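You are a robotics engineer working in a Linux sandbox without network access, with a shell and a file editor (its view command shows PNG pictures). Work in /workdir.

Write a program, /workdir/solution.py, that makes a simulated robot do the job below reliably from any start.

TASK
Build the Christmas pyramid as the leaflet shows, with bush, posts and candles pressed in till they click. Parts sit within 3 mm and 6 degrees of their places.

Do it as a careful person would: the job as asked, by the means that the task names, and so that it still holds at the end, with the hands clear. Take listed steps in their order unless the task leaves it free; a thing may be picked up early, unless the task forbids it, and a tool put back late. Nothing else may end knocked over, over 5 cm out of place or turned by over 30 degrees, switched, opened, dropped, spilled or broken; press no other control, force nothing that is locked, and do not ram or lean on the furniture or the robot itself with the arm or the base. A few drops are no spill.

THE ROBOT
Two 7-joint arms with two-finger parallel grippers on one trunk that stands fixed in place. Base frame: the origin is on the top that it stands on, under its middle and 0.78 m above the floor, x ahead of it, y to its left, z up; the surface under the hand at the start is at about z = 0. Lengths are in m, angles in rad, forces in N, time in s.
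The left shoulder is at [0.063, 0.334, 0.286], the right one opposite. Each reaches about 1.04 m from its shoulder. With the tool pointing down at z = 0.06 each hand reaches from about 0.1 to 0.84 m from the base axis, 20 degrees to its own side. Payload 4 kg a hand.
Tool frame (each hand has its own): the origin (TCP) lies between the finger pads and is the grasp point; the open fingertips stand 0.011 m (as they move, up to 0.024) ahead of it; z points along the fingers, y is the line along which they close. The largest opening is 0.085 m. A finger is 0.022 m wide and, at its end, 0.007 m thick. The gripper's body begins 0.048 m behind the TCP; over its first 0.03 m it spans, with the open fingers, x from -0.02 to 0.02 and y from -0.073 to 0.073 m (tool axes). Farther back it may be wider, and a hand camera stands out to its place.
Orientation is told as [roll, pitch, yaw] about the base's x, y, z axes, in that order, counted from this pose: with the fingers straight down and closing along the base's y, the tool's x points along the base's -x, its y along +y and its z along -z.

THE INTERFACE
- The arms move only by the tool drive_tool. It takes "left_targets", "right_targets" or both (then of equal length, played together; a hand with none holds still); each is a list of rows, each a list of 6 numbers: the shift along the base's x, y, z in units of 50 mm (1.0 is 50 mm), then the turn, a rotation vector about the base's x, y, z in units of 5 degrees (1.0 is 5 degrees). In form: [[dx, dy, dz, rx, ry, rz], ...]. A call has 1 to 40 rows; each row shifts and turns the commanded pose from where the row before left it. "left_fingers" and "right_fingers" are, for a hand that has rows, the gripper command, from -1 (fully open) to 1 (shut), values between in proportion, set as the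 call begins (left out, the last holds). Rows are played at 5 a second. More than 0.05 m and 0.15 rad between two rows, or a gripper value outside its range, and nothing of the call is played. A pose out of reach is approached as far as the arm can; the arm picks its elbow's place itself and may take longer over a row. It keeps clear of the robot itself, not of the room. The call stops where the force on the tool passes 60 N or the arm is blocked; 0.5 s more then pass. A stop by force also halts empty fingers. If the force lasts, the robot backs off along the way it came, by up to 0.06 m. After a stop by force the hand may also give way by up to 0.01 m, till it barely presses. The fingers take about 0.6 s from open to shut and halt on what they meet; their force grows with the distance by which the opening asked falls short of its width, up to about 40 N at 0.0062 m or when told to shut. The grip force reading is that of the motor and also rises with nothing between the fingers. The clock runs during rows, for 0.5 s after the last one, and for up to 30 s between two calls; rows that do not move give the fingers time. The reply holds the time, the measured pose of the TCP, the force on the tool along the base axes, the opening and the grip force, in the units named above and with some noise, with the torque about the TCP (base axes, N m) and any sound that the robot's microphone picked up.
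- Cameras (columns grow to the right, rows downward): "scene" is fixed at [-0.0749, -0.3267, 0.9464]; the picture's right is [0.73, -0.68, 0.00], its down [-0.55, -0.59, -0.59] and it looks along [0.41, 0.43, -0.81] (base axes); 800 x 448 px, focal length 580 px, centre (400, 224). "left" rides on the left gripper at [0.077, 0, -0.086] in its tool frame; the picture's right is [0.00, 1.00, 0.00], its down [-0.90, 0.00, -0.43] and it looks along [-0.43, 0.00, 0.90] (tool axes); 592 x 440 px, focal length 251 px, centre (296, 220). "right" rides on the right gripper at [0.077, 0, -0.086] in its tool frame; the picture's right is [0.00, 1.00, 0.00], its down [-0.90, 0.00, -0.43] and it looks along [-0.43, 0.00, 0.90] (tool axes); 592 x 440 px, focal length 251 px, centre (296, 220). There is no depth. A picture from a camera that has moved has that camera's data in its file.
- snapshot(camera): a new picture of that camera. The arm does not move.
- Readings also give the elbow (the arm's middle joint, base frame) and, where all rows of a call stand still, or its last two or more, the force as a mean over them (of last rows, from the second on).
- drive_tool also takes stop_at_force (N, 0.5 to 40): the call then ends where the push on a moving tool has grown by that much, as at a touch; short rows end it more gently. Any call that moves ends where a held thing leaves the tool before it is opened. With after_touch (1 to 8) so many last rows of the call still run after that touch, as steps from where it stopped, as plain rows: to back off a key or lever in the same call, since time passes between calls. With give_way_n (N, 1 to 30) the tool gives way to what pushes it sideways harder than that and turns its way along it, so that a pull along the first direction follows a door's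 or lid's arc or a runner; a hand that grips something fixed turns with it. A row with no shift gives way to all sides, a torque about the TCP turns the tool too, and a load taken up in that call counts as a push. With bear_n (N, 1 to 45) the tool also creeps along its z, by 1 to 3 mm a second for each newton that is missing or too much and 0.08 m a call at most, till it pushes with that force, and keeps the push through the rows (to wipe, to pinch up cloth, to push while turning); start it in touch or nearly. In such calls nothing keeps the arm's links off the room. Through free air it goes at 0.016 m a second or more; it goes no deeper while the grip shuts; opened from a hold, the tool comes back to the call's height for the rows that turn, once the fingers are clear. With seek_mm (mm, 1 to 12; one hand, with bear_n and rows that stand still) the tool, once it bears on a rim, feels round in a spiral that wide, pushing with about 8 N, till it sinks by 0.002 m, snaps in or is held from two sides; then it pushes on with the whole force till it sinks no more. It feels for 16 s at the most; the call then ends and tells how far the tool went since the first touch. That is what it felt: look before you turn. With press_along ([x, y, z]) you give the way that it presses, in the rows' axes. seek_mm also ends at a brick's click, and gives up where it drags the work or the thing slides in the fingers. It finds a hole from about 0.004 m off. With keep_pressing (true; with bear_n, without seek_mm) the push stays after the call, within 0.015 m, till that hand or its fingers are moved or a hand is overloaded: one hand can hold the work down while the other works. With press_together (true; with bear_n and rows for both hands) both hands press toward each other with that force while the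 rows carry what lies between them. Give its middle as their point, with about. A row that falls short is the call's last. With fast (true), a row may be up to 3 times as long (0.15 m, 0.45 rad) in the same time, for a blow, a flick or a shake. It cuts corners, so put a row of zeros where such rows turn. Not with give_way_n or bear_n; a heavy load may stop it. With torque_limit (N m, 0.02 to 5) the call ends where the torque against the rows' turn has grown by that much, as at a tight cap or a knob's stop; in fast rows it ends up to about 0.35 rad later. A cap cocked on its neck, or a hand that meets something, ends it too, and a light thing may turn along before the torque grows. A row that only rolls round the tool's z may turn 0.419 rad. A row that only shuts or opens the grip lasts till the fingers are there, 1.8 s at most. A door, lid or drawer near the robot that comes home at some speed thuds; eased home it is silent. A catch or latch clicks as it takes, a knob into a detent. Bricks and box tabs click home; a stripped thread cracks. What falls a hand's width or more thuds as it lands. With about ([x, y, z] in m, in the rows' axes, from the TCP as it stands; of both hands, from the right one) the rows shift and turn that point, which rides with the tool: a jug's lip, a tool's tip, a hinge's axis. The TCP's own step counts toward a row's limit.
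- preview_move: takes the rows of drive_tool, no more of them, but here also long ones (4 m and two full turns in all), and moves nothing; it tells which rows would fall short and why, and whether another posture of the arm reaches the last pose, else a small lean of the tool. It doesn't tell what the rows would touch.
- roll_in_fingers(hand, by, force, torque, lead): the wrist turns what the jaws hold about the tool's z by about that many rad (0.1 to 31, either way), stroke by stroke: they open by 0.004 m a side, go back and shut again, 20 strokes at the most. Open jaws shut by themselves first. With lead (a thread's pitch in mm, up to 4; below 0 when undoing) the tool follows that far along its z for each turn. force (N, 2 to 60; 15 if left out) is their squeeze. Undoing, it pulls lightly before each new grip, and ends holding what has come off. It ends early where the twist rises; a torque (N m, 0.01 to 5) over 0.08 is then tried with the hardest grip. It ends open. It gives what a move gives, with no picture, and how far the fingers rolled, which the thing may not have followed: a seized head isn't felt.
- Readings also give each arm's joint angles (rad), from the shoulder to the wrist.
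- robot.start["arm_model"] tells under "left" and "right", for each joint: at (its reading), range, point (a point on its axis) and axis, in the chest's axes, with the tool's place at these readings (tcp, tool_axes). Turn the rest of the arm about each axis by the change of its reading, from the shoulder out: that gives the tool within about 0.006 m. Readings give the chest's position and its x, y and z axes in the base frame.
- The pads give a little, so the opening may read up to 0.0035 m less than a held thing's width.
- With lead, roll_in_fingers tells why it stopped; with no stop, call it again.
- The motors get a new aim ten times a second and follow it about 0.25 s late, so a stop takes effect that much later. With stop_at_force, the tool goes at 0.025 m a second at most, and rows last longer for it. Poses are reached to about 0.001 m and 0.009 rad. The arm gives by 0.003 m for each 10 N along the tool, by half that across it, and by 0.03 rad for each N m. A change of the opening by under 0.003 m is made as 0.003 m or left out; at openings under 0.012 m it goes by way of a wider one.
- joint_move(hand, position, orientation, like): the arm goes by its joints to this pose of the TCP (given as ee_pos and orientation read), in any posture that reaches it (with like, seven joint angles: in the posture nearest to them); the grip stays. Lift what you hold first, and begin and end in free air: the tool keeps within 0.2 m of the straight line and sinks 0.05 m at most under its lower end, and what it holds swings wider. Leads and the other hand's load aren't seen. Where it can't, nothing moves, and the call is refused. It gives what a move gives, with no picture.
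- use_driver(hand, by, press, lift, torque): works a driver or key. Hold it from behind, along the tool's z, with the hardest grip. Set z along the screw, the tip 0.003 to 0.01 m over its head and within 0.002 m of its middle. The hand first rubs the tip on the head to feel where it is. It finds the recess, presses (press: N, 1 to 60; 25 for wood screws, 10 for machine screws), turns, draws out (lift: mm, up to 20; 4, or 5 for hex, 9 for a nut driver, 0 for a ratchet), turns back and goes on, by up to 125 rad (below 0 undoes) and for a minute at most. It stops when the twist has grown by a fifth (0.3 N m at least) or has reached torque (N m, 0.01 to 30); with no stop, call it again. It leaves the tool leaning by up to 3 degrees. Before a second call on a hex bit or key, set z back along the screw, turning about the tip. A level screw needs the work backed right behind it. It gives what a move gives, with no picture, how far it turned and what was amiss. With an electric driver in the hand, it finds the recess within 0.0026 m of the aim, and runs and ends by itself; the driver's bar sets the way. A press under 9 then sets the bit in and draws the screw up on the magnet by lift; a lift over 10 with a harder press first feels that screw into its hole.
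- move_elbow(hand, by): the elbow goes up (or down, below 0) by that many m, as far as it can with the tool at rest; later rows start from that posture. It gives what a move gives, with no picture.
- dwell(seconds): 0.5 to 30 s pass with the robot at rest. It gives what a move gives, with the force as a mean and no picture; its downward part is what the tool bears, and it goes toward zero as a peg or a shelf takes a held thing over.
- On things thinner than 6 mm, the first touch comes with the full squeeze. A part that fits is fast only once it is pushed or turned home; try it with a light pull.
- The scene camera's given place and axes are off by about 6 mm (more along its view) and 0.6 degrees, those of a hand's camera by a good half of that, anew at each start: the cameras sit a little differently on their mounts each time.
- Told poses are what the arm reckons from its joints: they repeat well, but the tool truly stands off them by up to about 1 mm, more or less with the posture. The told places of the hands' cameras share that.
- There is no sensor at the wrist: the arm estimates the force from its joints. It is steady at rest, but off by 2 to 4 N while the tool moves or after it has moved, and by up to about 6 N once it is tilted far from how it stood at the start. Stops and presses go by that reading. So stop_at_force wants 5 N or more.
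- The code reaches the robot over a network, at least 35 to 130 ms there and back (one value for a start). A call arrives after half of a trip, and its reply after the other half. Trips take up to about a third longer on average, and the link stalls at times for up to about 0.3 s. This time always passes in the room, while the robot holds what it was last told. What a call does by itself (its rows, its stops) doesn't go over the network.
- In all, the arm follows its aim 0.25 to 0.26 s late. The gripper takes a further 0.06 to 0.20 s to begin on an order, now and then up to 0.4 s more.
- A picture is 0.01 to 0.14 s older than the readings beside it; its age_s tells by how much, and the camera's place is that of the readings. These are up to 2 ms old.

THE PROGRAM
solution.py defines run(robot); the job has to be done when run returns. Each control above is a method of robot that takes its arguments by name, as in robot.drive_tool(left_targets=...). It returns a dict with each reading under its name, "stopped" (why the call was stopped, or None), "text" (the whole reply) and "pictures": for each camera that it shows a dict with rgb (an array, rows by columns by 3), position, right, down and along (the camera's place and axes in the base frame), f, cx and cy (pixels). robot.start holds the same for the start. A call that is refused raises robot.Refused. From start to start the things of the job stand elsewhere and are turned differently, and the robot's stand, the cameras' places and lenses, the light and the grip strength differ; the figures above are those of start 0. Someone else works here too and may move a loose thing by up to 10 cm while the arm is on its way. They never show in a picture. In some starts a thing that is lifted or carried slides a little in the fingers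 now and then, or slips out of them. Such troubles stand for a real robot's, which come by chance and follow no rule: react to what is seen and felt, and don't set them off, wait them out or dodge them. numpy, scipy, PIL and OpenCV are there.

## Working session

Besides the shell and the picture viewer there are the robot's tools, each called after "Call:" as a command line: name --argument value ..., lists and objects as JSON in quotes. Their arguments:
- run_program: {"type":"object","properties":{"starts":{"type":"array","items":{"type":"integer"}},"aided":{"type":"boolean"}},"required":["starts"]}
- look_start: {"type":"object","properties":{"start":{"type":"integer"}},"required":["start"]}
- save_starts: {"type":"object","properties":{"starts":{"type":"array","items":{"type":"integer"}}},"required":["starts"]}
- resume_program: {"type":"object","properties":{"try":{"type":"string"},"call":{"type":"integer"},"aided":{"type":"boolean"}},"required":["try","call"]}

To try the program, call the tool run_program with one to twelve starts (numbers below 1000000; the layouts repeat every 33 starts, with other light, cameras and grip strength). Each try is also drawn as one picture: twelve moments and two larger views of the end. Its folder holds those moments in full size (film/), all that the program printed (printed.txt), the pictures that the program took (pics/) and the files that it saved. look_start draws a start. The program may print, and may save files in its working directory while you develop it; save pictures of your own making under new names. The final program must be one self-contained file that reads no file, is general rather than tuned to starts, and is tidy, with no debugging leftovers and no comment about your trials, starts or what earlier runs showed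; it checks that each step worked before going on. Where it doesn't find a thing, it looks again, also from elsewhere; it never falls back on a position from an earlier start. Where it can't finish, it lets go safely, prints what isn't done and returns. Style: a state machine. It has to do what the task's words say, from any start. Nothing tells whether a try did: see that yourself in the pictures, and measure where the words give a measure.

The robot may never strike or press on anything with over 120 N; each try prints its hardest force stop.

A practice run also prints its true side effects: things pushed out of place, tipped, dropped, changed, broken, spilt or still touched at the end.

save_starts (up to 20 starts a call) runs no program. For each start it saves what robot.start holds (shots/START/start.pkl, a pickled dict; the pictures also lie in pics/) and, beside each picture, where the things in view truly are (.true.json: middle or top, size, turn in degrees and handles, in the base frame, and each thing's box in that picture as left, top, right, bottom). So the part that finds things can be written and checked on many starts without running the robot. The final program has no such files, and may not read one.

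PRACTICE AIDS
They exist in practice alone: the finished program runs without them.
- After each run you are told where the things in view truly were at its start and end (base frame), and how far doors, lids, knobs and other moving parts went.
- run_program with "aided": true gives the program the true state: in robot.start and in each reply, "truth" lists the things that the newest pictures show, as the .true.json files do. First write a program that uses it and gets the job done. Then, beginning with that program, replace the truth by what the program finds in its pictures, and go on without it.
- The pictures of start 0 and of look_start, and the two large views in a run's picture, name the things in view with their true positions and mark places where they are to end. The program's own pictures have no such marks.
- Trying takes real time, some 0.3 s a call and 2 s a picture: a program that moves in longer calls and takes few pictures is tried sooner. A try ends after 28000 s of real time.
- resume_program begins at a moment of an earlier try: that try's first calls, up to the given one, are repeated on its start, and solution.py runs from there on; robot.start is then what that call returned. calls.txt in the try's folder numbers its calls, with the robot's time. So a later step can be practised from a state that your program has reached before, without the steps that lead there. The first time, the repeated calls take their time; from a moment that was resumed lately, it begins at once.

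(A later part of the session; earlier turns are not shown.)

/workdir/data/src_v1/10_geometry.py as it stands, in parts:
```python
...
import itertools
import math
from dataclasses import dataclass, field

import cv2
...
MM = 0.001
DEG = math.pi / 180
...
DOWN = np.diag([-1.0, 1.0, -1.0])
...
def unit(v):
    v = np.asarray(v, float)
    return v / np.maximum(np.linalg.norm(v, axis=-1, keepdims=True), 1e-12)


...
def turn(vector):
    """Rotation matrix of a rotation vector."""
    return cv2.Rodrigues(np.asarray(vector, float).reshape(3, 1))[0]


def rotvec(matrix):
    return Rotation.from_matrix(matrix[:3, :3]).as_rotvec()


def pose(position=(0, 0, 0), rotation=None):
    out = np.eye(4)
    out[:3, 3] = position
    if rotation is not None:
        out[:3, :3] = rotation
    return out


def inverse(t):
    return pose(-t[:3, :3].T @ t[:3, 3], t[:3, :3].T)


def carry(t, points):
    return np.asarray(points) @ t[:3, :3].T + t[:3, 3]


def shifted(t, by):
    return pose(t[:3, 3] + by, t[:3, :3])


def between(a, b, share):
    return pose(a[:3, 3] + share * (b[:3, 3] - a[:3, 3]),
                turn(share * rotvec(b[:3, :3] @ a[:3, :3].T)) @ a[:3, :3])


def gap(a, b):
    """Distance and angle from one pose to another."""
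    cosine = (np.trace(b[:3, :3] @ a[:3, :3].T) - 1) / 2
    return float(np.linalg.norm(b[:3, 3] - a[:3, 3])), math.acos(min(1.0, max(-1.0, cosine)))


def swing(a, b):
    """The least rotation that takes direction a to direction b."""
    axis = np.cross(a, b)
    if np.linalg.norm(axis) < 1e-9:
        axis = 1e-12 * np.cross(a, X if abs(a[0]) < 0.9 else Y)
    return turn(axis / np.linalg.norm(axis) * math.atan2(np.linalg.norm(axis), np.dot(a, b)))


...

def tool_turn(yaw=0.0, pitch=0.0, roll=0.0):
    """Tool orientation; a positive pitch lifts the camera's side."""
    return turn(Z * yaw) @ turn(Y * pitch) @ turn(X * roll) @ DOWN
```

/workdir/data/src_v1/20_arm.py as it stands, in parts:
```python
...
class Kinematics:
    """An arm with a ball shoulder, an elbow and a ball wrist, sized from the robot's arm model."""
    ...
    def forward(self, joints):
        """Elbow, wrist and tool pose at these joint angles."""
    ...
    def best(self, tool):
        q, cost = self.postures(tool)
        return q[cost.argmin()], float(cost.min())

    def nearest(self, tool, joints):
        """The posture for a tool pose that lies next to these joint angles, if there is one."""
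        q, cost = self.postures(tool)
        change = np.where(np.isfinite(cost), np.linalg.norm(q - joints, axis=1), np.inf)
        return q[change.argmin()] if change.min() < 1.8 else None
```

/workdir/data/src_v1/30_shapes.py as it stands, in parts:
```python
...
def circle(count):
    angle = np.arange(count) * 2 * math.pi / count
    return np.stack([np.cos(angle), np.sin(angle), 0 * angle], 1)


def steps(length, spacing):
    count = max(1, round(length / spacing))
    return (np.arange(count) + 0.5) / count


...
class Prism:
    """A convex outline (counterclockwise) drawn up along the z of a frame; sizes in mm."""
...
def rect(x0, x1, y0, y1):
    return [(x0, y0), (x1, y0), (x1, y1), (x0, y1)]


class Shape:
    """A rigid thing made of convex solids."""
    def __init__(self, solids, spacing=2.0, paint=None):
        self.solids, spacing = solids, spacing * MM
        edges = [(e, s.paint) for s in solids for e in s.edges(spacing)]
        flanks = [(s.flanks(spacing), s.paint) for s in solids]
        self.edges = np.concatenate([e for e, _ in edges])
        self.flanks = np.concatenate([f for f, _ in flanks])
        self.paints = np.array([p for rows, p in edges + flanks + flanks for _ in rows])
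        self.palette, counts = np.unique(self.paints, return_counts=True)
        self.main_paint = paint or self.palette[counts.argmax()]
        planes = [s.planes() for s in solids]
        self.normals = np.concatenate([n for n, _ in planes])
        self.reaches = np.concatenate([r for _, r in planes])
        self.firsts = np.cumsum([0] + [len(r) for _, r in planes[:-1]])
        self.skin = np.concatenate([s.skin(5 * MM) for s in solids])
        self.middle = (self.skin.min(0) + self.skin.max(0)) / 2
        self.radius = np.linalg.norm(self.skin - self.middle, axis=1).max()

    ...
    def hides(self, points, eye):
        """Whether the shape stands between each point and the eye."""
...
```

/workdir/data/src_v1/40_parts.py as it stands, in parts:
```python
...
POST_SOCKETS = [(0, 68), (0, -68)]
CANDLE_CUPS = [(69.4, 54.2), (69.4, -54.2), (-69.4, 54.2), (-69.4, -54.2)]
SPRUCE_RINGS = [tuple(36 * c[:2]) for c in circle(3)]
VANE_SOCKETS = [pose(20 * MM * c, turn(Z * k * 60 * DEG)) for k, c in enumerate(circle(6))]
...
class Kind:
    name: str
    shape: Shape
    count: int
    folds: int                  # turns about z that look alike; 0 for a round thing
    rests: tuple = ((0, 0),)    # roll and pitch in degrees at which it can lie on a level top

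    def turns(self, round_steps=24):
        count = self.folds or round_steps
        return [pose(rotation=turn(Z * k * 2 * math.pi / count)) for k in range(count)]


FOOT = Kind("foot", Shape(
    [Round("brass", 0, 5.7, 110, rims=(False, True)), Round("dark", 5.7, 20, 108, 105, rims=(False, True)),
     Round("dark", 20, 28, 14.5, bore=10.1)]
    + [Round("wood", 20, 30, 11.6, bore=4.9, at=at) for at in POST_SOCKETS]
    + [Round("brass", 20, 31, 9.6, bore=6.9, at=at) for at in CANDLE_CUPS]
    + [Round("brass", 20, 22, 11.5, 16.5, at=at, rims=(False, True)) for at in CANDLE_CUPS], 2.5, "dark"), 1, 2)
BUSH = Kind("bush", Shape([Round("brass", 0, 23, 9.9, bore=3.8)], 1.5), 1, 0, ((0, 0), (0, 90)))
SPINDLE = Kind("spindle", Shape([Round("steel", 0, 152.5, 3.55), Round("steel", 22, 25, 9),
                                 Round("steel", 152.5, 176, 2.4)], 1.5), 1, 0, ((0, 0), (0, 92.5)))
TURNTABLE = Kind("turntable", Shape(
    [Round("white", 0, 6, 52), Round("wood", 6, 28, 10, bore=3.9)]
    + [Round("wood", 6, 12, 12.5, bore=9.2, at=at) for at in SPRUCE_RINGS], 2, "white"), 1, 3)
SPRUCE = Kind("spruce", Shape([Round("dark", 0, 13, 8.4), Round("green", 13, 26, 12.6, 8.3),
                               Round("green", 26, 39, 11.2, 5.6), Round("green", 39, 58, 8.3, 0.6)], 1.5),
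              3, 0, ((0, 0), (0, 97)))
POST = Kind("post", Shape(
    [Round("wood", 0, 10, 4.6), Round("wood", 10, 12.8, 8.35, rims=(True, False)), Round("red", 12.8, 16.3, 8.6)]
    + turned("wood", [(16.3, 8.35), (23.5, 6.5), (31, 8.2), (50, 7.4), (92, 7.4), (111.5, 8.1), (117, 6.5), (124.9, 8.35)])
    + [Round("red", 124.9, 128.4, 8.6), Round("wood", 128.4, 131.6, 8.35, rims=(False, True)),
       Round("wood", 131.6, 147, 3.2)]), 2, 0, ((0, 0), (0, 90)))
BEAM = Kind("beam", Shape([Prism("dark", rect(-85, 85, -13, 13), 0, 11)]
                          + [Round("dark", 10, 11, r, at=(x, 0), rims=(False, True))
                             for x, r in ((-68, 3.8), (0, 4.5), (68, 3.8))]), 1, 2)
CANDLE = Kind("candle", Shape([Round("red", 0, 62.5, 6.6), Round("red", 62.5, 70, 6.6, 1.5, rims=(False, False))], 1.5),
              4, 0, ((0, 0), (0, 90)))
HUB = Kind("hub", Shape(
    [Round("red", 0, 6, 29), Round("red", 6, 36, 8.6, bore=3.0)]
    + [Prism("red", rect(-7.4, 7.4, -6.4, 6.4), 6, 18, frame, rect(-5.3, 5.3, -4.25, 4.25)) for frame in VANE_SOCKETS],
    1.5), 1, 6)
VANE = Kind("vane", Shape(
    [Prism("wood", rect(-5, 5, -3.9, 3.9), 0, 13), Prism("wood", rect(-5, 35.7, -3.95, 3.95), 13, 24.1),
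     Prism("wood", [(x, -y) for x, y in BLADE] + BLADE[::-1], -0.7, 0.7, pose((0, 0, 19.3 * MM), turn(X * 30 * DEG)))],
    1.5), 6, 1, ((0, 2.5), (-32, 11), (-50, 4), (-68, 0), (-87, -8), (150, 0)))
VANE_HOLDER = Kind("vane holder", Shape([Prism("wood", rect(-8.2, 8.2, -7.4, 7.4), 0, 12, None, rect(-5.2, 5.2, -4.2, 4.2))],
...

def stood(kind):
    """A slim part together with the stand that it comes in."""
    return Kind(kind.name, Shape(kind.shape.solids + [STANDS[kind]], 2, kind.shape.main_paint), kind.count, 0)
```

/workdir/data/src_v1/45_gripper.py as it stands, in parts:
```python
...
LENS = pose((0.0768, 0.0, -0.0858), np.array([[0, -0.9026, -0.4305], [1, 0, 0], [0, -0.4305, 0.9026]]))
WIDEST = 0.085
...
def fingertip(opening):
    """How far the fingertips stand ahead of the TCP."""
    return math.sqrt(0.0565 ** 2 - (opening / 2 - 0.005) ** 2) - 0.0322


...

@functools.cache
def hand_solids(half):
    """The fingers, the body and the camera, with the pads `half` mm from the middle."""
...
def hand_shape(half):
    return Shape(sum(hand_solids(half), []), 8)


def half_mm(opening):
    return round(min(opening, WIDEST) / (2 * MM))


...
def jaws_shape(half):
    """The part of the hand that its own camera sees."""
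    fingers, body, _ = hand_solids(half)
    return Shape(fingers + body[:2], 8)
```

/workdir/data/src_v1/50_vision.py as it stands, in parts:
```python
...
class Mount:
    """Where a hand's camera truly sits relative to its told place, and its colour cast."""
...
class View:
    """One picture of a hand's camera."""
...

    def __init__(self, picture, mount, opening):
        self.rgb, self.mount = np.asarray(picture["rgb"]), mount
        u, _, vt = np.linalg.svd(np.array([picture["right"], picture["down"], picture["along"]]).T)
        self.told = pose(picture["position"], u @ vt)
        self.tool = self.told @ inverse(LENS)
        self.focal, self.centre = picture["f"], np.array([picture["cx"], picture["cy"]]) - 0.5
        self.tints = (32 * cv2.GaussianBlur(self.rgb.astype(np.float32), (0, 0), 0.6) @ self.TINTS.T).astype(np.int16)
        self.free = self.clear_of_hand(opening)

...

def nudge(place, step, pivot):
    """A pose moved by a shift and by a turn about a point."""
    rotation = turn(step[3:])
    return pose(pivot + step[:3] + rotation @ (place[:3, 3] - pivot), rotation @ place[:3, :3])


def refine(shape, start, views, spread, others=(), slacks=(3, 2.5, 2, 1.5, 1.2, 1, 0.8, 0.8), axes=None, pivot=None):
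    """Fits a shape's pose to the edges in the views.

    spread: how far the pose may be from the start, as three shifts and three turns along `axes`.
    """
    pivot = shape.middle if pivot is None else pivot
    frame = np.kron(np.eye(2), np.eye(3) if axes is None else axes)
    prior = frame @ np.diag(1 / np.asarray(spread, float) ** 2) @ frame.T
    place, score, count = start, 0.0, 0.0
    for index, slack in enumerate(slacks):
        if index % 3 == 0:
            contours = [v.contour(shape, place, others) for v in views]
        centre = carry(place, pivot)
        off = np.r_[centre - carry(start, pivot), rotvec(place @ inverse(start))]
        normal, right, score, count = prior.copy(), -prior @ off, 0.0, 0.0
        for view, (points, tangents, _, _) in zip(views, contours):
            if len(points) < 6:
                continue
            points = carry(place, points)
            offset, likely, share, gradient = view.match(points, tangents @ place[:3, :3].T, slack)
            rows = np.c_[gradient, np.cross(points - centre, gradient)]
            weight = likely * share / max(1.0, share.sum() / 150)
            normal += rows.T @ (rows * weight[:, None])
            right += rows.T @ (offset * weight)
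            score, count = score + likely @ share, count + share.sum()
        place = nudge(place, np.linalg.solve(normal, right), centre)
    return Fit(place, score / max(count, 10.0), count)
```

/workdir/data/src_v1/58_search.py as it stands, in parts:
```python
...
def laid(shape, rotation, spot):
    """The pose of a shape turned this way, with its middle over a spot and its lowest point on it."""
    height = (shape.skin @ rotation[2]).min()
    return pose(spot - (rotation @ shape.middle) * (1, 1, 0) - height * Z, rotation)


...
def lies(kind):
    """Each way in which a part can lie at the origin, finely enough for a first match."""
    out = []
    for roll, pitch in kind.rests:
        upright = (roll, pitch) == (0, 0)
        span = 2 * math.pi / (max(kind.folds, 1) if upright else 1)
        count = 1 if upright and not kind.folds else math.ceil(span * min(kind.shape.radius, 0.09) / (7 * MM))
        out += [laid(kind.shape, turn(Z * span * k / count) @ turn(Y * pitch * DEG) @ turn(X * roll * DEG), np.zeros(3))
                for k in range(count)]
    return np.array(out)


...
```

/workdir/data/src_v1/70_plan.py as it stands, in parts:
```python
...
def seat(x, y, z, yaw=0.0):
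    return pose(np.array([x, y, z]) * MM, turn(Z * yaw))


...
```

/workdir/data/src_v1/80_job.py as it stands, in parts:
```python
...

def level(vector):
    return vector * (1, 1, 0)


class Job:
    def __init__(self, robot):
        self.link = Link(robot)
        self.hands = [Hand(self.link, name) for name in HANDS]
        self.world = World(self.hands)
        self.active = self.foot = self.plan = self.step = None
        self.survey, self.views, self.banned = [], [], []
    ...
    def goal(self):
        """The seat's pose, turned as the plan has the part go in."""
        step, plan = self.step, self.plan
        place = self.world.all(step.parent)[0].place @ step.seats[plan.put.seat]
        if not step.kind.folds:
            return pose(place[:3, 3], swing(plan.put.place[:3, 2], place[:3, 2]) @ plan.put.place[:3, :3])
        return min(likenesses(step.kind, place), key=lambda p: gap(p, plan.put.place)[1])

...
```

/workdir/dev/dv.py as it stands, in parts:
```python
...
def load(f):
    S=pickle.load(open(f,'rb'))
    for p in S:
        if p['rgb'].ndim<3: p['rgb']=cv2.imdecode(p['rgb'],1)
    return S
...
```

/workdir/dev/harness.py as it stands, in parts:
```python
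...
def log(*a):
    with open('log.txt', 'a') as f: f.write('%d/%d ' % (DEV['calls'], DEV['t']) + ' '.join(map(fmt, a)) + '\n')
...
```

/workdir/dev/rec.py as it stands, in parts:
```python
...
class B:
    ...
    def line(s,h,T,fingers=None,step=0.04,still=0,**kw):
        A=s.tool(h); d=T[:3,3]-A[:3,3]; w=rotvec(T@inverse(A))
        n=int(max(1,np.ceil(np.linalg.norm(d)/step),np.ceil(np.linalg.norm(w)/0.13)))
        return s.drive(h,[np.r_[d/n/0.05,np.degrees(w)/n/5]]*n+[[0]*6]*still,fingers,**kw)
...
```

```bash
cd /workdir
python3 - <<'EOF'
import re
p='src/30_shapes.py'; s=open(p).read()
s=s.replace("""        self.skin = np.concatenate([s.skin(5 * MM) for s in solids])
""","""        self.skin, self.sparse = (np.concatenate([s.skin(pitch) for s in solids]) for pitch in (5 * MM, 20 * MM))
""")
open(p,'w').write(s)
p='src/50_vision.py'; s=open(p).read()
s=s.replace("""    def __init__(self, picture, mount, opening):
        self.rgb, self.mount = np.asarray(picture["rgb"]), mount
""","""    def __init__(self, picture, mount, tool, opening):
        self.rgb, self.mount, self.tool = np.asarray(picture["rgb"]), mount, tool
""").replace("""        self.tool = self.told @ inverse(LENS)
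""","")
open(p,'w').write(s)
p='src/40_parts.py'; s=open(p).read()
s=s.replace("""def stood(kind):""","""@functools.cache
def stood(kind):""")
open(p,'w').write(s)
p='src/10_geometry.py'; s=open(p).read()
s=s.replace("""def tool_turn(""","""def level(vector):
    return vector * np.array([1.0, 1.0, 0.0])


def spun_like(place, other):
    \"\"\"A pose turned about its own z so as to come as near as it can to another's orientation.\"\"\"
    return pose(place[:3, 3], swing(other[:3, 2], place[:3, 2]) @ other[:3, :3])


def tool_turn(""")
open(p,'w').write(s)
EOF
cat > src/60_hand.py <<'EOF'


# ---------------------------------------------------------------- the arms

GIVE = 0.44 * MM    # by which an arm yields to each newton


class Failed(Exception):
    """Something did not go as planned; the state machine takes it from there."""


class NoWay(Failed):
    """A hand cannot get to a pose."""


class Link:
    """The robot, with its newest readings."""

    def __init__(self, robot):
        self.robot, self.readings = robot, dict(robot.start)
        self.clicked = False

    def call(self, control, **arguments):
        try:
            reply = getattr(self.robot, control)(**arguments)
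        except self.robot.Refused as refusal:
            raise NoWay(f"{control} was refused: {refusal}") from refusal
        self.readings.update(reply)
        for sound in re.findall(r"snap|click|pop", str(reply.get("heard"))):
            self.clicked = sound != "pop"
        return reply


class Hand:
    """One arm with its gripper, its camera and the part that it holds."""

    def __init__(self, link, name):
        self.link, self.name, self.side = link, name, 1 if name == "left" else -1
        self.arm = Kinematics(link.readings["arm_model"][name], np.array(link.readings["chest position"]))
        self.mount = Mount()
        self.load = self.grip = None

    def reading(self, key):
        return np.array(self.link.readings[f"{self.name}_{key}"], float)

    @property
    def tool(self):
        return pose(self.reading("ee_pos"), Rotation.from_euler("xyz", self.reading("orientation")).as_matrix() @ DOWN)

    @property
    def joints(self):
        return self.reading("joint angles")

    @property
    def opening(self):
        return float(self.reading("grip_width"))

    @property
    def held(self):
        """The pose of the part in the fingers."""
        return self.tool @ self.grip

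    @property
    def has_lost_load(self):
        return self.load is not None and self.opening < 2 * MM

    def call(self, control, **arguments):
        reply = self.link.call(control, **arguments)
        if self.load:
            self.load.place = self.held
            if reply.get("stopped"):
                self.link.call("dwell", seconds=1.0)
            if self.has_lost_load:
                raise Failed(f"the {self.load.kind.name} slipped out")
        return reply

    def drive(self, moves, **options):
        """Plays moves of a shift and a turn each, one in a row, and lets the arm settle."""
        rows = np.array([*moves, np.zeros(6)]) / np.repeat([0.05, 5 * DEG], 3)
        return self.call("drive_tool", **{f"{self.name}_targets": rows.tolist()}, **options)

    def step(self, shift, spin=(0, 0, 0), speed=0.12, **options):
        """Shifts and turns the tool in a straight line."""
        count = max(np.linalg.norm(shift) / (0.2 * speed), np.linalg.norm(spin) / 0.1)
        count = min(39, max(1, math.ceil(count)))
        return self.drive([np.r_[shift, spin] / count] * count, **options)

    def move(self, goal, speed=0.12, **options):
        for _ in range(2):
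            stopped = self.step(*np.split(difference(self.tool, goal), 2), speed, **options)["stopped"]
            if stopped or gap(self.tool, goal)[0] < 1.5 * MM:
                break
        self.expect(goal)

    def follow(self, tools):
        """Passes through tool poses that lie close together."""
        self.drive([difference(a, b) for a, b in itertools.pairwise([self.tool, *tools])], stop_at_force=12)
        self.expect(tools[-1])

    def sink(self, direction, way, force=4.0):
        """Feels forward in short strides until a force builds up or a click sounds, and leaves no push behind."""
        start, idle, clicked = self.tool[:3, 3], self.reading("wrist_force"), self.link.clicked
        asked = lag = 0.0
        while asked < way - 0.1 * MM and lag < force * GIVE and self.link.clicked == clicked:
            stride = min(4.5 * MM, way - asked)
            if self.step(stride * direction, speed=0.025)["stopped"]:
                raise Failed(f"the {self.name} hand was stopped")
            asked += stride
            lag = asked - (self.tool[:3, 3] - start) @ direction
            log('    sink', asked * 1000, 'lag', lag * 1000, self.reading('wrist_force') - idle, detail=True)  #dev
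            if (idle - self.reading("wrist_force")) @ direction > force + 4:
                break
        if lag > 1.2 * MM:
            self.step(-(lag - 0.3 * MM) * direction, speed=0.05)

    def move_joints(self, goal, joints):
        self.call("joint_move", hand=self.name, position=goal[:3, 3].tolist(), like=joints.tolist(),
                  orientation=Rotation.from_matrix(goal[:3, :3] @ DOWN).as_euler("xyz").tolist())
        self.expect(goal)

    def expect(self, goal):
        distance, angle = gap(self.tool, goal)
        if distance > 4 * MM or angle > 2.5 * DEG:
            raise NoWay(f"the {self.name} hand ended {distance / MM:.0f} mm and {angle / DEG:.0f} degrees short")

    def shut(self):
        self.drive([np.zeros(6)] * 2, **{f"{self.name}_fingers": 1.0})

    def open(self, opening):
        for _ in range(2):
            self.drive([np.zeros(6)] * 2, **{f"{self.name}_fingers": float(np.clip(1 - 2 * opening / WIDEST, -1, 1))})
            if abs(self.opening - opening) < 3.5 * MM:
                return
        raise Failed(f"the {self.name} fingers are blocked")

    def look(self):
        picture = self.call("snapshot", camera=self.name)["pictures"][self.name]
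        return View(picture, self.mount, self.tool, self.opening)
EOF
python3 - <<'EOF'
p='/workdir/src/10_geometry.py'; s=open(p).read()
s=s.replace("import math\n","import math\nimport re\n")
s=s.replace('''def between(a, b, share):
    return pose(a[:3, 3] + share * (b[:3, 3] - a[:3, 3]),
                turn(share * rotvec(b[:3, :3] @ a[:3, :3].T)) @ a[:3, :3])
''','''def difference(a, b):
    """The shift and the rotation vector that take one pose to another."""
    return np.r_[b[:3, 3] - a[:3, 3], rotvec(b[:3, :3] @ a[:3, :3].T)]


def nudge(place, step, pivot):
    """A pose moved by a shift and by a turn about a point."""
    rotation = turn(step[3:])
    return pose(pivot + step[:3] + rotation @ (place[:3, 3] - pivot), rotation @ place[:3, :3])


def between(a, b, share):
    return nudge(a, share * difference(a, b), a[:3, 3])
''')
open(p,'w').write(s)
p='/workdir/src/50_vision.py'; s=open(p).read()
i=s.index('def nudge'); j=s.index('def refine')
s=s[:i]+s[j:]
open(p,'w').write(s)
EOF
cat > src/65_world.py <<'EOF'


# ---------------------------------------------------------------- what stands where

@dataclass(eq=False)
class Thing:
    kind: Kind
    place: np.ndarray
    parent: "Thing" = None      # what it has been fitted to
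    seat: int = None
    doubted: bool = False       # fitted, but not seen in its seat

    @property
    def body(self):
        return self.kind.shape, self.place

    @property
    def middle(self):
        return carry(self.place, self.kind.shape.middle)


def block(x0, x1, y0, y1, height):
    """A keep-out zone on the table; sizes in m."""
    return Shape([Prism("pad", np.array(rect(x0, x1, y0, y1)) / MM, -50, height / MM)], 200), pose()


def segment_distance(points, a, b):
    share = np.clip((points - a) @ (b - a) / ((b - a) @ (b - a)), 0, 1)
    return np.linalg.norm(points - a - np.outer(share, b - a), axis=1)


def nearness(shape, place, bodies, far=0.025):
    """How near a shape comes to some bodies, up to `far`."""
    back, points = inverse(place), carry(place, shape.sparse)
    low, high = points.min(0) - far, points.max(0) + far
    middles = np.array([where[:3, :3] @ other.middle + where[:3, 3] for other, where in bodies]).reshape(-1, 3)
    for (other, where), distance in zip(bodies, shape.distance(carry(back, middles))):
        if distance - other.radius < far:
            skin = carry(where, other.skin)
            skin = skin[((skin > low) & (skin < high)).all(1)]
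            if len(skin):
                far = min(far, shape.distance(carry(back, skin)).min())
    return far


class World:
    """The parts, and the zones that the hands keep out of."""

    def __init__(self, hands):
        self.hands, self.things, self.stands = hands, [], []
        self.mat = None
        self.zones = [block(-0.2, 1.0, -0.9, 0.9, 0.19), block(0.58, 1.0, -0.5, 0.5, 0.28)]

    def furnish(self, mat):
        """Replaces the blanket zones by the leaflet behind the mat and the clutter beside it."""
        self.mat = mat
        corners = carry(mat[1], mat[0].solids[0].outline)
        (_, right, _), (back, _, _) = corners.min(0), corners.max(0)
        leaflet = Shape([Prism("pad", [(0, -50), (300, -50), (300, 275), (150, 275), (0, 10)], -185, 185,
                               pose(rotation=np.array([X, Z, -Y]).T))], 200)
        self.zones = [(leaflet, pose((back, self.first(FOOT).place[1, 3], 0))),
                      block(0.44, 0.9, right - 0.6, right - 0.025, 0.075), block(0.1, 0.9, right - 0.6, right - 0.13, 0.16),
                      block(0.1, 0.44, right - 0.6, right - 0.035, 0.055)]

    def all(self, kind):
        return [t for t in self.things if t.kind is kind]

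    def first(self, kind):
        return next(iter(self.all(kind)), None)

    def fitted(self, kind):
        return [t for t in self.all(kind) if t.parent]

    def loose(self, kind):
        return [t for t in self.all(kind) if not t.parent]

    def missing(self, kind):
        return kind.count - sum(not t.doubted for t in self.all(kind))

    def bodies(self, *skipped):
        return [t.body for t in self.things if t not in skipped] + self.stands

    def add(self, kind, place):
        """Notes a loose part; if all of its kind were counted, it is one that has left its seat."""
        if len(self.all(kind)) == kind.count:
            self.remove(next(t for t in self.all(kind) if t.doubted))
        self.things.append(Thing(kind, place))

    def remove(self, thing):
        for child in [t for t in self.things if t.parent is thing]:
            self.remove(child)
        self.things.remove(thing)

    def shift(self, thing, place):
        """Moves a thing together with all that has been fitted to it."""
        for child in self.things:
            if child.parent is thing:
                self.shift(child, place @ inverse(thing.place) @ child.place)
        thing.place = place

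    def floor(self, point):
        """The height of what a loose part would lie on."""
        slab, place = self.mat
        if math.dist(point[:2], self.first(FOOT).place[:2, 3]) < 0.1:
            return place[2, 3] + 20 * MM
        return place[2, 3] if slab.distance(carry(inverse(place), [(point[0], point[1], 0)]))[0] < 0 else 0.0

    def height(self, shape, place):
        """How far a shape stays over the table and the mat."""
        points = carry(place, shape.sparse)
        if self.mat is None or points[:, 2].min() > 0.04:
            return points[:, 2].min()
        return min(points[:, 2].min(), self.mat[0].distance(carry(inverse(self.mat[1]), points)).min())

    def links(self, hand):
        """The parts of the robot that a hand could hit, as capsules."""
        links = [(0 * Z, 0.13 * Z, 0.075), (0.13 * Z, 0.9 * Z - 0.07 * X, 0.04)]
        for other in self.hands:
            shoulder = other.arm.shoulder
            links.append((level(shoulder), shoulder, 0.062))
            if other is not hand:
                elbow, wrist, tool = other.arm.forward(other.joints)
                links += [(shoulder, elbow, 0.075), (elbow, wrist, 0.075), (wrist, tool[:3, 3], 0.1)]
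        return links

    def clearance(self, shape, place, hand, skipped=None):
        """How near a shape comes to the things, the zones and the robot."""
        points = carry(place, shape.sparse)
        return min(nearness(shape, place, self.bodies(skipped)),
                   *(zone.distance(carry(inverse(where), points)).min() for zone, where in self.zones),
                   *(segment_distance(points, a, b).min() - radius for a, b, radius in self.links(hand)))

    def forearm_room(self, hand, joints):
        elbow, wrist, _ = hand.arm.forward(joints)
        if min(elbow[2], wrist[2]) > 0.36:
            return math.inf
        spine = np.linspace(elbow, wrist, 12)
        return min(shape.distance(carry(inverse(where), spine)).min() for shape, where in self.zones + self.bodies()) - 0.06

    def room(self, hand, tool):
        """The least distance of a hand and its load, at this tool pose, from anything."""
        bodies = [(hand_shape(half_mm(hand.opening)), tool)]
        if hand.load:
            bodies.append((hand.load.kind.shape, tool @ hand.grip))
        return min(min(self.clearance(*body, hand, hand.load), self.height(*body)) for body in bodies)

    def passable(self, hand, start, goal, margin):
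        """Whether a straight move keeps a margin, or at least the room that it starts with."""
        distance, angle = gap(start, goal)
        room = self.room(hand, start)
        margin, share = min(margin, room - 0.5 * MM), 0.0
        while share < 1 and room > margin:
            share = min(1.0, share + max(room, 8 * MM) / max(distance + 0.15 * angle, MM))
            room = self.room(hand, between(start, goal, share))
        return room > margin

    def way_out(self, thing):
        """How far a part has to go straight up to come clear of the things round it."""
        for rise in np.arange(0.02, 0.2, 0.005):
            if nearness(thing.kind.shape, shifted(thing.place, rise * Z), self.bodies(thing)) > 4 * MM:
                return rise + 5 * MM
        return 0.025


# ---------------------------------------------------------------- getting about

def routes(world, hand, goal):
    """Clear ways to a tool pose: up as little as needed, across by the joints, and down."""

    def ends(tool, like):
        below = tool
        for rise in (0, 0.03, 0.06, 0.1, 0.15, 0.21, 0.28):
            raised = shifted(tool, rise * Z)
            joints = hand.arm.nearest(raised, like)
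            if joints is None or rise and not world.passable(hand, below, raised, 1 * MM):
                return
            if world.room(hand, raised) > 0.02:
                yield rise, raised, joints
            below = raised

    pairs = itertools.product(ends(hand.tool, hand.joints), ends(goal, hand.arm.best(goal)[0]))
    for (rise, lifted, first), (_, over, last) in sorted(pairs, key=lambda pair: pair[0][0] + pair[1][0]):
        first = first if rise else hand.joints
        path = [first + share * (last - first) for share in steps(max(abs(last - first).max(), 4 * gap(lifted, over)[0]), 0.08)]
        tools = [hand.arm.forward(joints)[2] for joints in path]
        if (min(tool[2, 3] for tool in tools) > min(lifted[2, 3], over[2, 3]) - 0.035
                and all(world.room(hand, tool) > 0.02 for tool in tools)
                and all(world.forearm_room(hand, joints) > 0.01 for joints in path)):
            yield lifted, over, last


def travel(world, hand, goal):
    """Takes a hand to a tool pose by the first route that the robot accepts."""
    for lifted, over, joints in itertools.islice(routes(world, hand, goal), 3):
        if lifted[2, 3] > hand.tool[2, 3] + 5 * MM:
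            hand.move(lifted)
        try:
            hand.move_joints(over, joints)
        except NoWay:
            if gap(hand.tool, lifted)[0] > 6 * MM:
                raise
            continue
        if over[2, 3] > goal[2, 3] + 5 * MM:
            hand.move(goal)
        return
    raise NoWay(f"the {hand.name} hand has no clear way")


def go(world, hand, goal):
    """Moves a hand straight to a pose close by; else it travels there, if need be by way of open air."""
    distance, angle = gap(hand.tool, goal)
    joints = hand.arm.nearest(goal, hand.joints)
    if distance < 0.2 and angle < 0.3 and joints is not None and world.passable(hand, hand.tool, goal, 4 * MM):
        hand.move(goal)
        return
    try:
        travel(world, hand, goal)
    except NoWay as trouble:
        log('detour', trouble)  #dev
        travel(world, hand, pose((0.42, 0.2 * hand.side, 0.38), tool_turn(math.pi)))
        travel(world, hand, goal)


# ---------------------------------------------------------------- where to look from

def facing(point, rotation, distance):
    """The tool pose at which the camera has a point well in view."""
    return pose(point - rotation @ (LENS[:3, 3] + distance * unit((-0.17, 0, 1))), rotation)


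def ring(world, hand, point, distance):
    """Tool poses that show a point from many sides."""
    heading, tools = math.pi + 0.5 * math.atan2(*(point - hand.arm.shoulder)[1::-1]), []
    for yaw, pitch, roll in ((70, 0, 0), (40, 18, 0), (20, 0, 25), (0, -12, 0), (-20, 0, -22), (-50, 15, 0), (-80, 0, 0)):
        rotation = tool_turn(heading + hand.side * yaw * DEG, pitch * DEG, hand.side * roll * DEG)
        choices = (facing(point, rotation, distance + extra) for extra in (0, 0.04, 0.08))
        tools += itertools.islice((t for t in choices if hand.arm.best(t)[1] < 2 and world.room(hand, t) > 0.02), 1)
    return tools


def sees(hand, tool, points, blockers):
    """The share of the points that a hand's camera would have in plain view."""
    camera = tool @ LENS
    seen = carry(inverse(camera), points)
    plain = (abs(seen[:, 0]) < 1.0 * seen[:, 2]) & (abs(seen[:, 1]) < 0.78 * seen[:, 2])
    bodies = [(jaws_shape(half_mm(hand.opening)), tool), *blockers]
    if hand.load:
        bodies.append((hand.load.kind.shape, tool @ hand.grip))
    for shape, place in bodies:
        back = inverse(place)
        if segment_distance(carry(place, [shape.middle]), camera[:3, 3], points.mean(0))[0] < shape.radius + 0.02:
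            plain &= ~shape.hides(carry(back, points), carry(back, camera[:3, 3]))
    return plain.mean()


def viewpoints(world, hand, base, point, skipped, count):
    """Tool poses near a base pose that show a point from directions as different as may be."""
    points, blockers = point + 8 * MM * circle(6), world.bodies(hand.load, *skipped)
    like, choices = hand.arm.best(base)[0], []
    for rise, reach, way in itertools.product((0.02, 0.06, 0.11), (0.05, 0.09), circle(8)):
        tool = shifted(base, rise * Z + reach * way)
        share = sees(hand, tool, points, blockers)
        if share > 0.6 and hand.arm.nearest(tool, like) is not None and world.room(hand, tool) > 0.012:
            eye = carry(tool, LENS[:3, 3]) - point
            choices.append((tool, unit(eye), share - 2.5 * np.linalg.norm(eye)))
    chosen, directions = [], [unit(carry(base, LENS[:3, 3]) - point)] if count == 1 else []
    while choices and len(chosen) < count:
        tool, direction, _ = choices.pop(int(np.argmax(
            [merit + 1.5 * min([0.6] + [np.linalg.norm(look - d) for d in directions]) for _, look, merit in choices])))
        chosen.append(tool)
        directions.append(direction)
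    return chosen
EOF
```

```text
(no output)
```

```bash
cd /workdir && cat > src/70_plan.py <<'EOF'


# ---------------------------------------------------------------- the leaflet's steps, and ways to grip

@dataclass
class Step:
    kind: Kind
    parent: Kind
    seats: list         # poses in the parent's frame
    depth: float        # the way from the first touch to the seat
    clicks: bool = False
    droop: float = 0.0  # by which the part sags in its seat once it is let go

    def resting(self, parent, number):
        return parent.place @ self.seats[number] @ pose(rotation=turn(Y * self.droop))


def seat(x, y, z, yaw=0.0):
    return pose(np.array([x, y, z]) * MM, turn(Z * yaw))


SHOULDER, TIP = 152.5 * MM, 176 * MM    # heights on the spindle
STEPS = {step.kind: step for step in (
    Step(BUSH, FOOT, [seat(0, 0, 20)], 8 * MM, clicks=True),
    Step(SPINDLE, FOOT, [seat(0, 0, 23)], 20 * MM),
    Step(TURNTABLE, SPINDLE, [seat(0, 0, 25, math.pi)], 151 * MM),
    Step(SPRUCE, TURNTABLE, [seat(*at, 6) for at in SPRUCE_RINGS], 6 * MM),
    Step(POST, FOOT, [seat(*at, 20) for at in POST_SOCKETS], 10 * MM, clicks=True),
    Step(BEAM, FOOT, [seat(0, 0, 152, math.pi / 2)], 47 * MM),
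    Step(CANDLE, FOOT, [seat(*at, 20) for at in CANDLE_CUPS], 11 * MM, clicks=True),
    Step(HUB, SPINDLE, [pose(SHOULDER * Z)], TIP - SHOULDER),
    Step(VANE, HUB, [shifted(frame, 6 * MM * Z) for frame in VANE_SOCKETS], 12 * MM, droop=4.7 * DEG))}
THREADED = (TURNTABLE, BEAM, HUB)   # these go over the spindle


@dataclass(eq=False)
class Grasp:
    tool: np.ndarray    # in the part's frame
    point: np.ndarray
    width: float
    cost: float


def pinch(point, width, reach, pitches, cost=0.0, yaws=(0,), roll=0):
    """Grasps on a point of a part, with the fingertips `reach` mm beyond it."""
    point, grasps = np.array(point) * MM, []
    for yaw, pitch in itertools.product(yaws, pitches):
        rotation = turn(X * roll * DEG) @ tool_turn(yaw * DEG, pitch * DEG)
        tool = pose(point + (reach * MM - fingertip(width * MM)) * rotation[:, 2], rotation)
        grasps.append(Grasp(tool, point, width * MM, cost + abs(pitch) / 30))
    return grasps


SLANTS = (0, 12, -12, 25, -25, 40, -40, 55, -55)
GRASPS = {
    BUSH: pinch((0, 0, 17), 19.8, 6, (0,)) + pinch((0, 0, 19), 19.8, 3, SLANTS[1:], 0.5),
    SPINDLE: pinch((0, 0, 120), 7.1, 15, SLANTS),
    TURNTABLE: pinch((0, 0, 21), 20, 4, (50, 58, -42), yaws=(0, 60)) + pinch((0, 0, 20), 20, 9, (0,), yaws=(0, 30, 60, 90)),
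    SPRUCE: pinch((0, 0, 26), 22.4, 7, SLANTS),
    POST: pinch((0, 0, 100), 15, 15, (0,)) + pinch((0, 0, 105), 15, 8, SLANTS[1:], 0.5),
    BEAM: pinch((0, 0, 7), 26, 4, (0,)) + pinch((0, 0, 7), 26, 1.5, (0, 12, -12), 0.5)
    + pinch((30, 0, 7), 26, 4, (0,), 0.8, (0, 180)) + pinch((0, 0, 9), 26, 1.5, SLANTS[3:7], 0.5),
    CANDLE: pinch((0, 0, 45), 13.2, 15, (0,)) + pinch((0, 0, 48), 13.2, 6, SLANTS[1:], 0.5),
    HUB: pinch((0, 0, 28), 17.2, 7, (0,), yaws=(0, 30)) + pinch((0, 0, 30), 17.2, 4, SLANTS[1:5], 0.5),
    VANE: pinch((14, 0, 18.5), 7.9, 4, SLANTS[:5]) + pinch((14, 0, 18.5), 7.9, 1.5, SLANTS[:7], 0.4)
    + pinch((14, 0, 18.5), 7.9, 4, SLANTS[:5], 0.7, (180,)) + pinch((14, 0, 18.5), 7.9, 1.5, SLANTS[:7], 1.1, (180,))
    + pinch((19, 0, 18.5), 11.1, 3, SLANTS[:5], 0, (0, 180), 90) + pinch((19, 0, 18.5), 7.9, 3, SLANTS[:5], 0, (0, 180), 180),
}


# ---------------------------------------------------------------- choosing a hand, a grasp and where they go

BACK = 0.05         # how far from a part a hand comes in and draws off


@dataclass(eq=False)
class Site:
    """A place where a thing is or could be put."""
    thing: Thing
    place: np.ndarray
    rise: float = 0.025     # how far straight up the hand has to be free
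    seat: int = None
    cost: float = 0.0


@dataclass(order=True)
class Stance:
    """One way for a hand to stand at a site; its opening and its way off are set once it has been judged."""
    cost: float
    site: Site = field(compare=False)
    place: np.ndarray = field(compare=False)
    tool: np.ndarray = field(compare=False)
    opening: float = field(compare=False, default=None)
    away: np.ndarray = field(compare=False, default=None)


@dataclass
class Plan:
    hand: Hand
    grasp: Grasp
    take: Stance
    put: Stance


def likenesses(kind, place):
    return [place @ spin for spin in kind.turns()]


class Stances:
    """The stances for one hand and grasp, cheapest first, each judged only when its turn comes."""

    def __init__(self, planner, hand, grasp, sites):
        self.planner, self.world, self.hand, self.grasp, self.sites = planner, planner.world, hand, grasp, sites
        self.queue = None

    @property
    def bound(self):
        return 0.0 if self.queue is None else self.queue[0].cost if self.queue else math.inf

    @property
    def best(self):
        return self.queue[0] if self.queue and self.queue[0].away is not None else None

    def advance(self):
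        if self.queue is None:
            self.queue = sorted(self.reachable())
            return
        stance = heapq.heappop(self.queue)
        choice = min(self.ways_in(stance), key=lambda way: way[0], default=None)
        if choice:
            stance.cost, stance.opening, stance.away = stance.cost + choice[0], *choice[1:]
            heapq.heappush(self.queue, stance)

    def cheapest(self):
        while self.bound < math.inf and not self.best:
            self.advance()
        return self.best

    def reachable(self):
        for site in self.sites:
            for place in likenesses(site.thing.kind, site.place):
                tool = place @ self.grasp.tool
                if tool[2, 2] < -0.35 and self.world.height(jaws_shape(half_mm(self.grasp.width)), tool) > 1.2 * MM:
                    joints, cost = self.hand.arm.best(tool)
                    if cost < 8:
                        cost += site.cost + 0.1 * abs(joints - self.hand.joints).max() + 0.8 * (1 + tool[2, 2])
                        yield Stance(cost + self.planner.distrust(self.hand, tool), site, place, tool)

    def room(self, stance, opening, offsets):
        shape, least = hand_shape(half_mm(opening)), math.inf
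        for offset in offsets:
            tool = shifted(stance.tool, offset)
            least = min(least, self.world.clearance(shape, tool, self.hand, stance.site.thing))
            if least < 1.5 * MM or self.world.height(shape, tool) < 1.2 * MM:
                return 0.0
        return least

    def clears_part(self, stance, opening, away):
        shape, part = hand_shape(half_mm(opening)), [(stance.site.thing.kind.shape, stance.place)]
        return all(nearness(shape, shifted(stance.tool, d * away), part) > 0.8 * MM for d in (0, 0.006, 0.013, 0.022, 0.035))

    def ways_in(self, stance):
        """The openings and directions that have room at a stance, each with what its nearness to things costs."""
        tool, arm, rise = stance.tool, self.hand.arm, stance.site.rise
        least = self.room(stance, self.grasp.width, [s * Z for s in (0, rise, *np.arange(0.012, rise, 0.025), rise + 0.03)])
        joints = arm.best(tool)[0]
        if not least or self.world.forearm_room(self.hand, joints) < 0.01:
            return
        if any(arm.nearest(shifted(tool, by), joints) is None for by in (-BACK * tool[:, 2][:3], (rise + 0.05) * Z)):
            return
        for slack in (8 * MM, 5 * MM, 3 * MM) if self.grasp.width else (0.0,):
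            opening = self.grasp.width + 2 * slack
            for away in (Z, -tool[:3, 2]) if tool[2, 2] > -0.99 else (-tool[:3, 2],):
                room = min(least, self.room(stance, opening, [d * away for d in (0, 0.015, 0.03, BACK)]))
                if room and self.clears_part(stance, opening, away):
                    yield 3 * max(0.0, 1 - room / 0.012) ** 2 + 60 * (8 * MM - slack), opening, away
                    if room >= min(least, 0.008):
                        return


class Planner:
    """Finds ways to move parts; it grows wary of stances that went wrong."""

    def __init__(self, world):
        self.world, self.failures = world, []

    def distrust(self, hand, tool):
        return 2.0 * sum(other is hand and bool(np.less(gap(tool, failed), (0.025, 0.35)).all())
                         for other, failed in self.failures)

    def seats(self, thing):
        step = STEPS[thing.kind]
        taken = [t.seat for t in self.world.fitted(thing.kind)]
        return [Site(thing, self.world.first(step.parent).place @ place, step.depth + 0.01, number)
                for number, place in enumerate(step.seats) if number not in taken]

    def spare_sites(self, thing):
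        """Free places on the mat at which a part can be set down to be gripped anew."""
        world, kind = self.world, thing.kind
        slab, place = world.mat
        half = slab.solids[0].outline.max(0) - 0.04
        spots = carry(place, list(itertools.product(np.arange(-half[0], half[0], 0.02), np.arange(-half[1], half[1], 0.02), [0])))
        cloud = np.concatenate([carry(where, shape.sparse) for shape, where in world.bodies(thing)])
        room = np.array([(np.linalg.norm(level(cloud - spot), axis=1) - 0.3 * cloud[:, 2]).min() for spot in spots])
        for zone, where in world.zones:
            room = np.minimum(room, zone.distance(carry(inverse(where), spots)) - 0.04)
        room, sites = np.minimum(room, 0.12) - 0.3 * np.maximum(0, 0.24 - spots[:, 0]), []
        for _ in range(5):
            spot, cost = spots[room.argmax()], 10 * (0.12 - room.max())
            room[np.linalg.norm(spots - spot, axis=1) < 0.08] = -1
            for rank, (roll, pitch) in enumerate(kind.spare_rests):
                for yaw in (0,) if (roll, pitch) == (0, 0) and not kind.folds else steps(8, 1) * 2 * math.pi / max(kind.folds, 1):
                    lying = laid(kind.shape, rest_turn(yaw, roll, pitch), spot)
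                    if nearness(kind.shape, lying, world.bodies(thing)) > 0.012:
                        sites.append(Site(thing, lying, cost=cost + 2 * rank))
        return sites

    def move(self, takes, puts, active, limit=12.0):
        """The cheapest plan that takes a part from one of some sites to one of some others."""
        ways = [(grasp.cost + 0.7 * (hand is not active), Stances(self, hand, grasp, takes), Stances(self, hand, grasp, puts))
                for grasp in GRASPS[takes[0].thing.kind] for hand in self.world.hands]
        while True:
            cost, take, put = min(((c + t.bound + p.bound, t, p) for c, t, p in ways), key=lambda way: way[0])
            if cost > limit:
                return None
            if take.best and put.best:
                log('cost', cost, take.best.cost, put.best.cost, detail=True)  #dev
                return Plan(take.hand, take.grasp, take.best, put.best)
            (take if not take.best and (put.best or take.bound <= put.bound) else put).advance()

    def next_move(self, things, active):
        """A plan that fits one of these loose parts, or else sets one down where it can be gripped better."""
        takes = [Site(thing, thing.place, self.world.way_out(thing)) for thing in things]
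        plan = self.move(takes, [site for thing in things[:1] for site in self.seats(thing)], active)
        for take in takes if not plan else ():
            spare = self.spare_sites(take.thing)
            for _ in range(6):
                plan = spare and self.move([take], spare, active, 16.0)
                if not plan:
                    break
                if self.move([plan.put.site], self.seats(take.thing), plan.hand):
                    return plan
                spare.remove(plan.put.site)
            plan = None
        return plan

    def stance(self, hand, grasp, sites):
        return Stances(self, hand, grasp, sites).cheapest()
EOF
python3 - <<'EOF'
p='/workdir/src/40_parts.py'; s=open(p).read()
s=s.replace("""    rests: tuple = ((0, 0),)    # roll and pitch in degrees at which it can lie on a level top
""","""    rests: tuple = ((0, 0),)    # roll and pitch in degrees at which it can lie on a level top
    held_rests: int = 0         # how many of the first rests need a stand

    @property
    def spare_rests(self):
        return self.rests[self.held_rests:][:2 - self.held_rests]
""")
s=s.replace("((0, 0), (0, 92.5)))","((0, 0), (0, 92.5)), 1)").replace("131.6, 147, 3.2)]), 2, 0, ((0, 0), (0, 90)))","131.6, 147, 3.2)]), 2, 0, ((0, 0), (0, 90)), 1)")
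s=s.replace("(-87, -8), (150, 0)))","(-87, -8), (150, 0)), 1)")
open(p,'w').write(s)
p='/workdir/src/58_search.py'; s=open(p).read()
s=s.replace('''@functools.cache
def lies(kind):''','''def rest_turn(yaw, roll, pitch):
    return turn(Z * yaw) @ turn(Y * pitch * DEG) @ turn(X * roll * DEG)


@functools.cache
def lies(kind):''')
s=s.replace('''        out += [laid(kind.shape, turn(Z * span * k / count) @ turn(Y * pitch * DEG) @ turn(X * roll * DEG), np.zeros(3))
                for k in range(count)]
''','''        out += [laid(kind.shape, rest_turn(span * k / count, roll, pitch), np.zeros(3)) for k in range(count)]
''')
open(p,'w').write(s)
EOF
```

```text
(no output)
```

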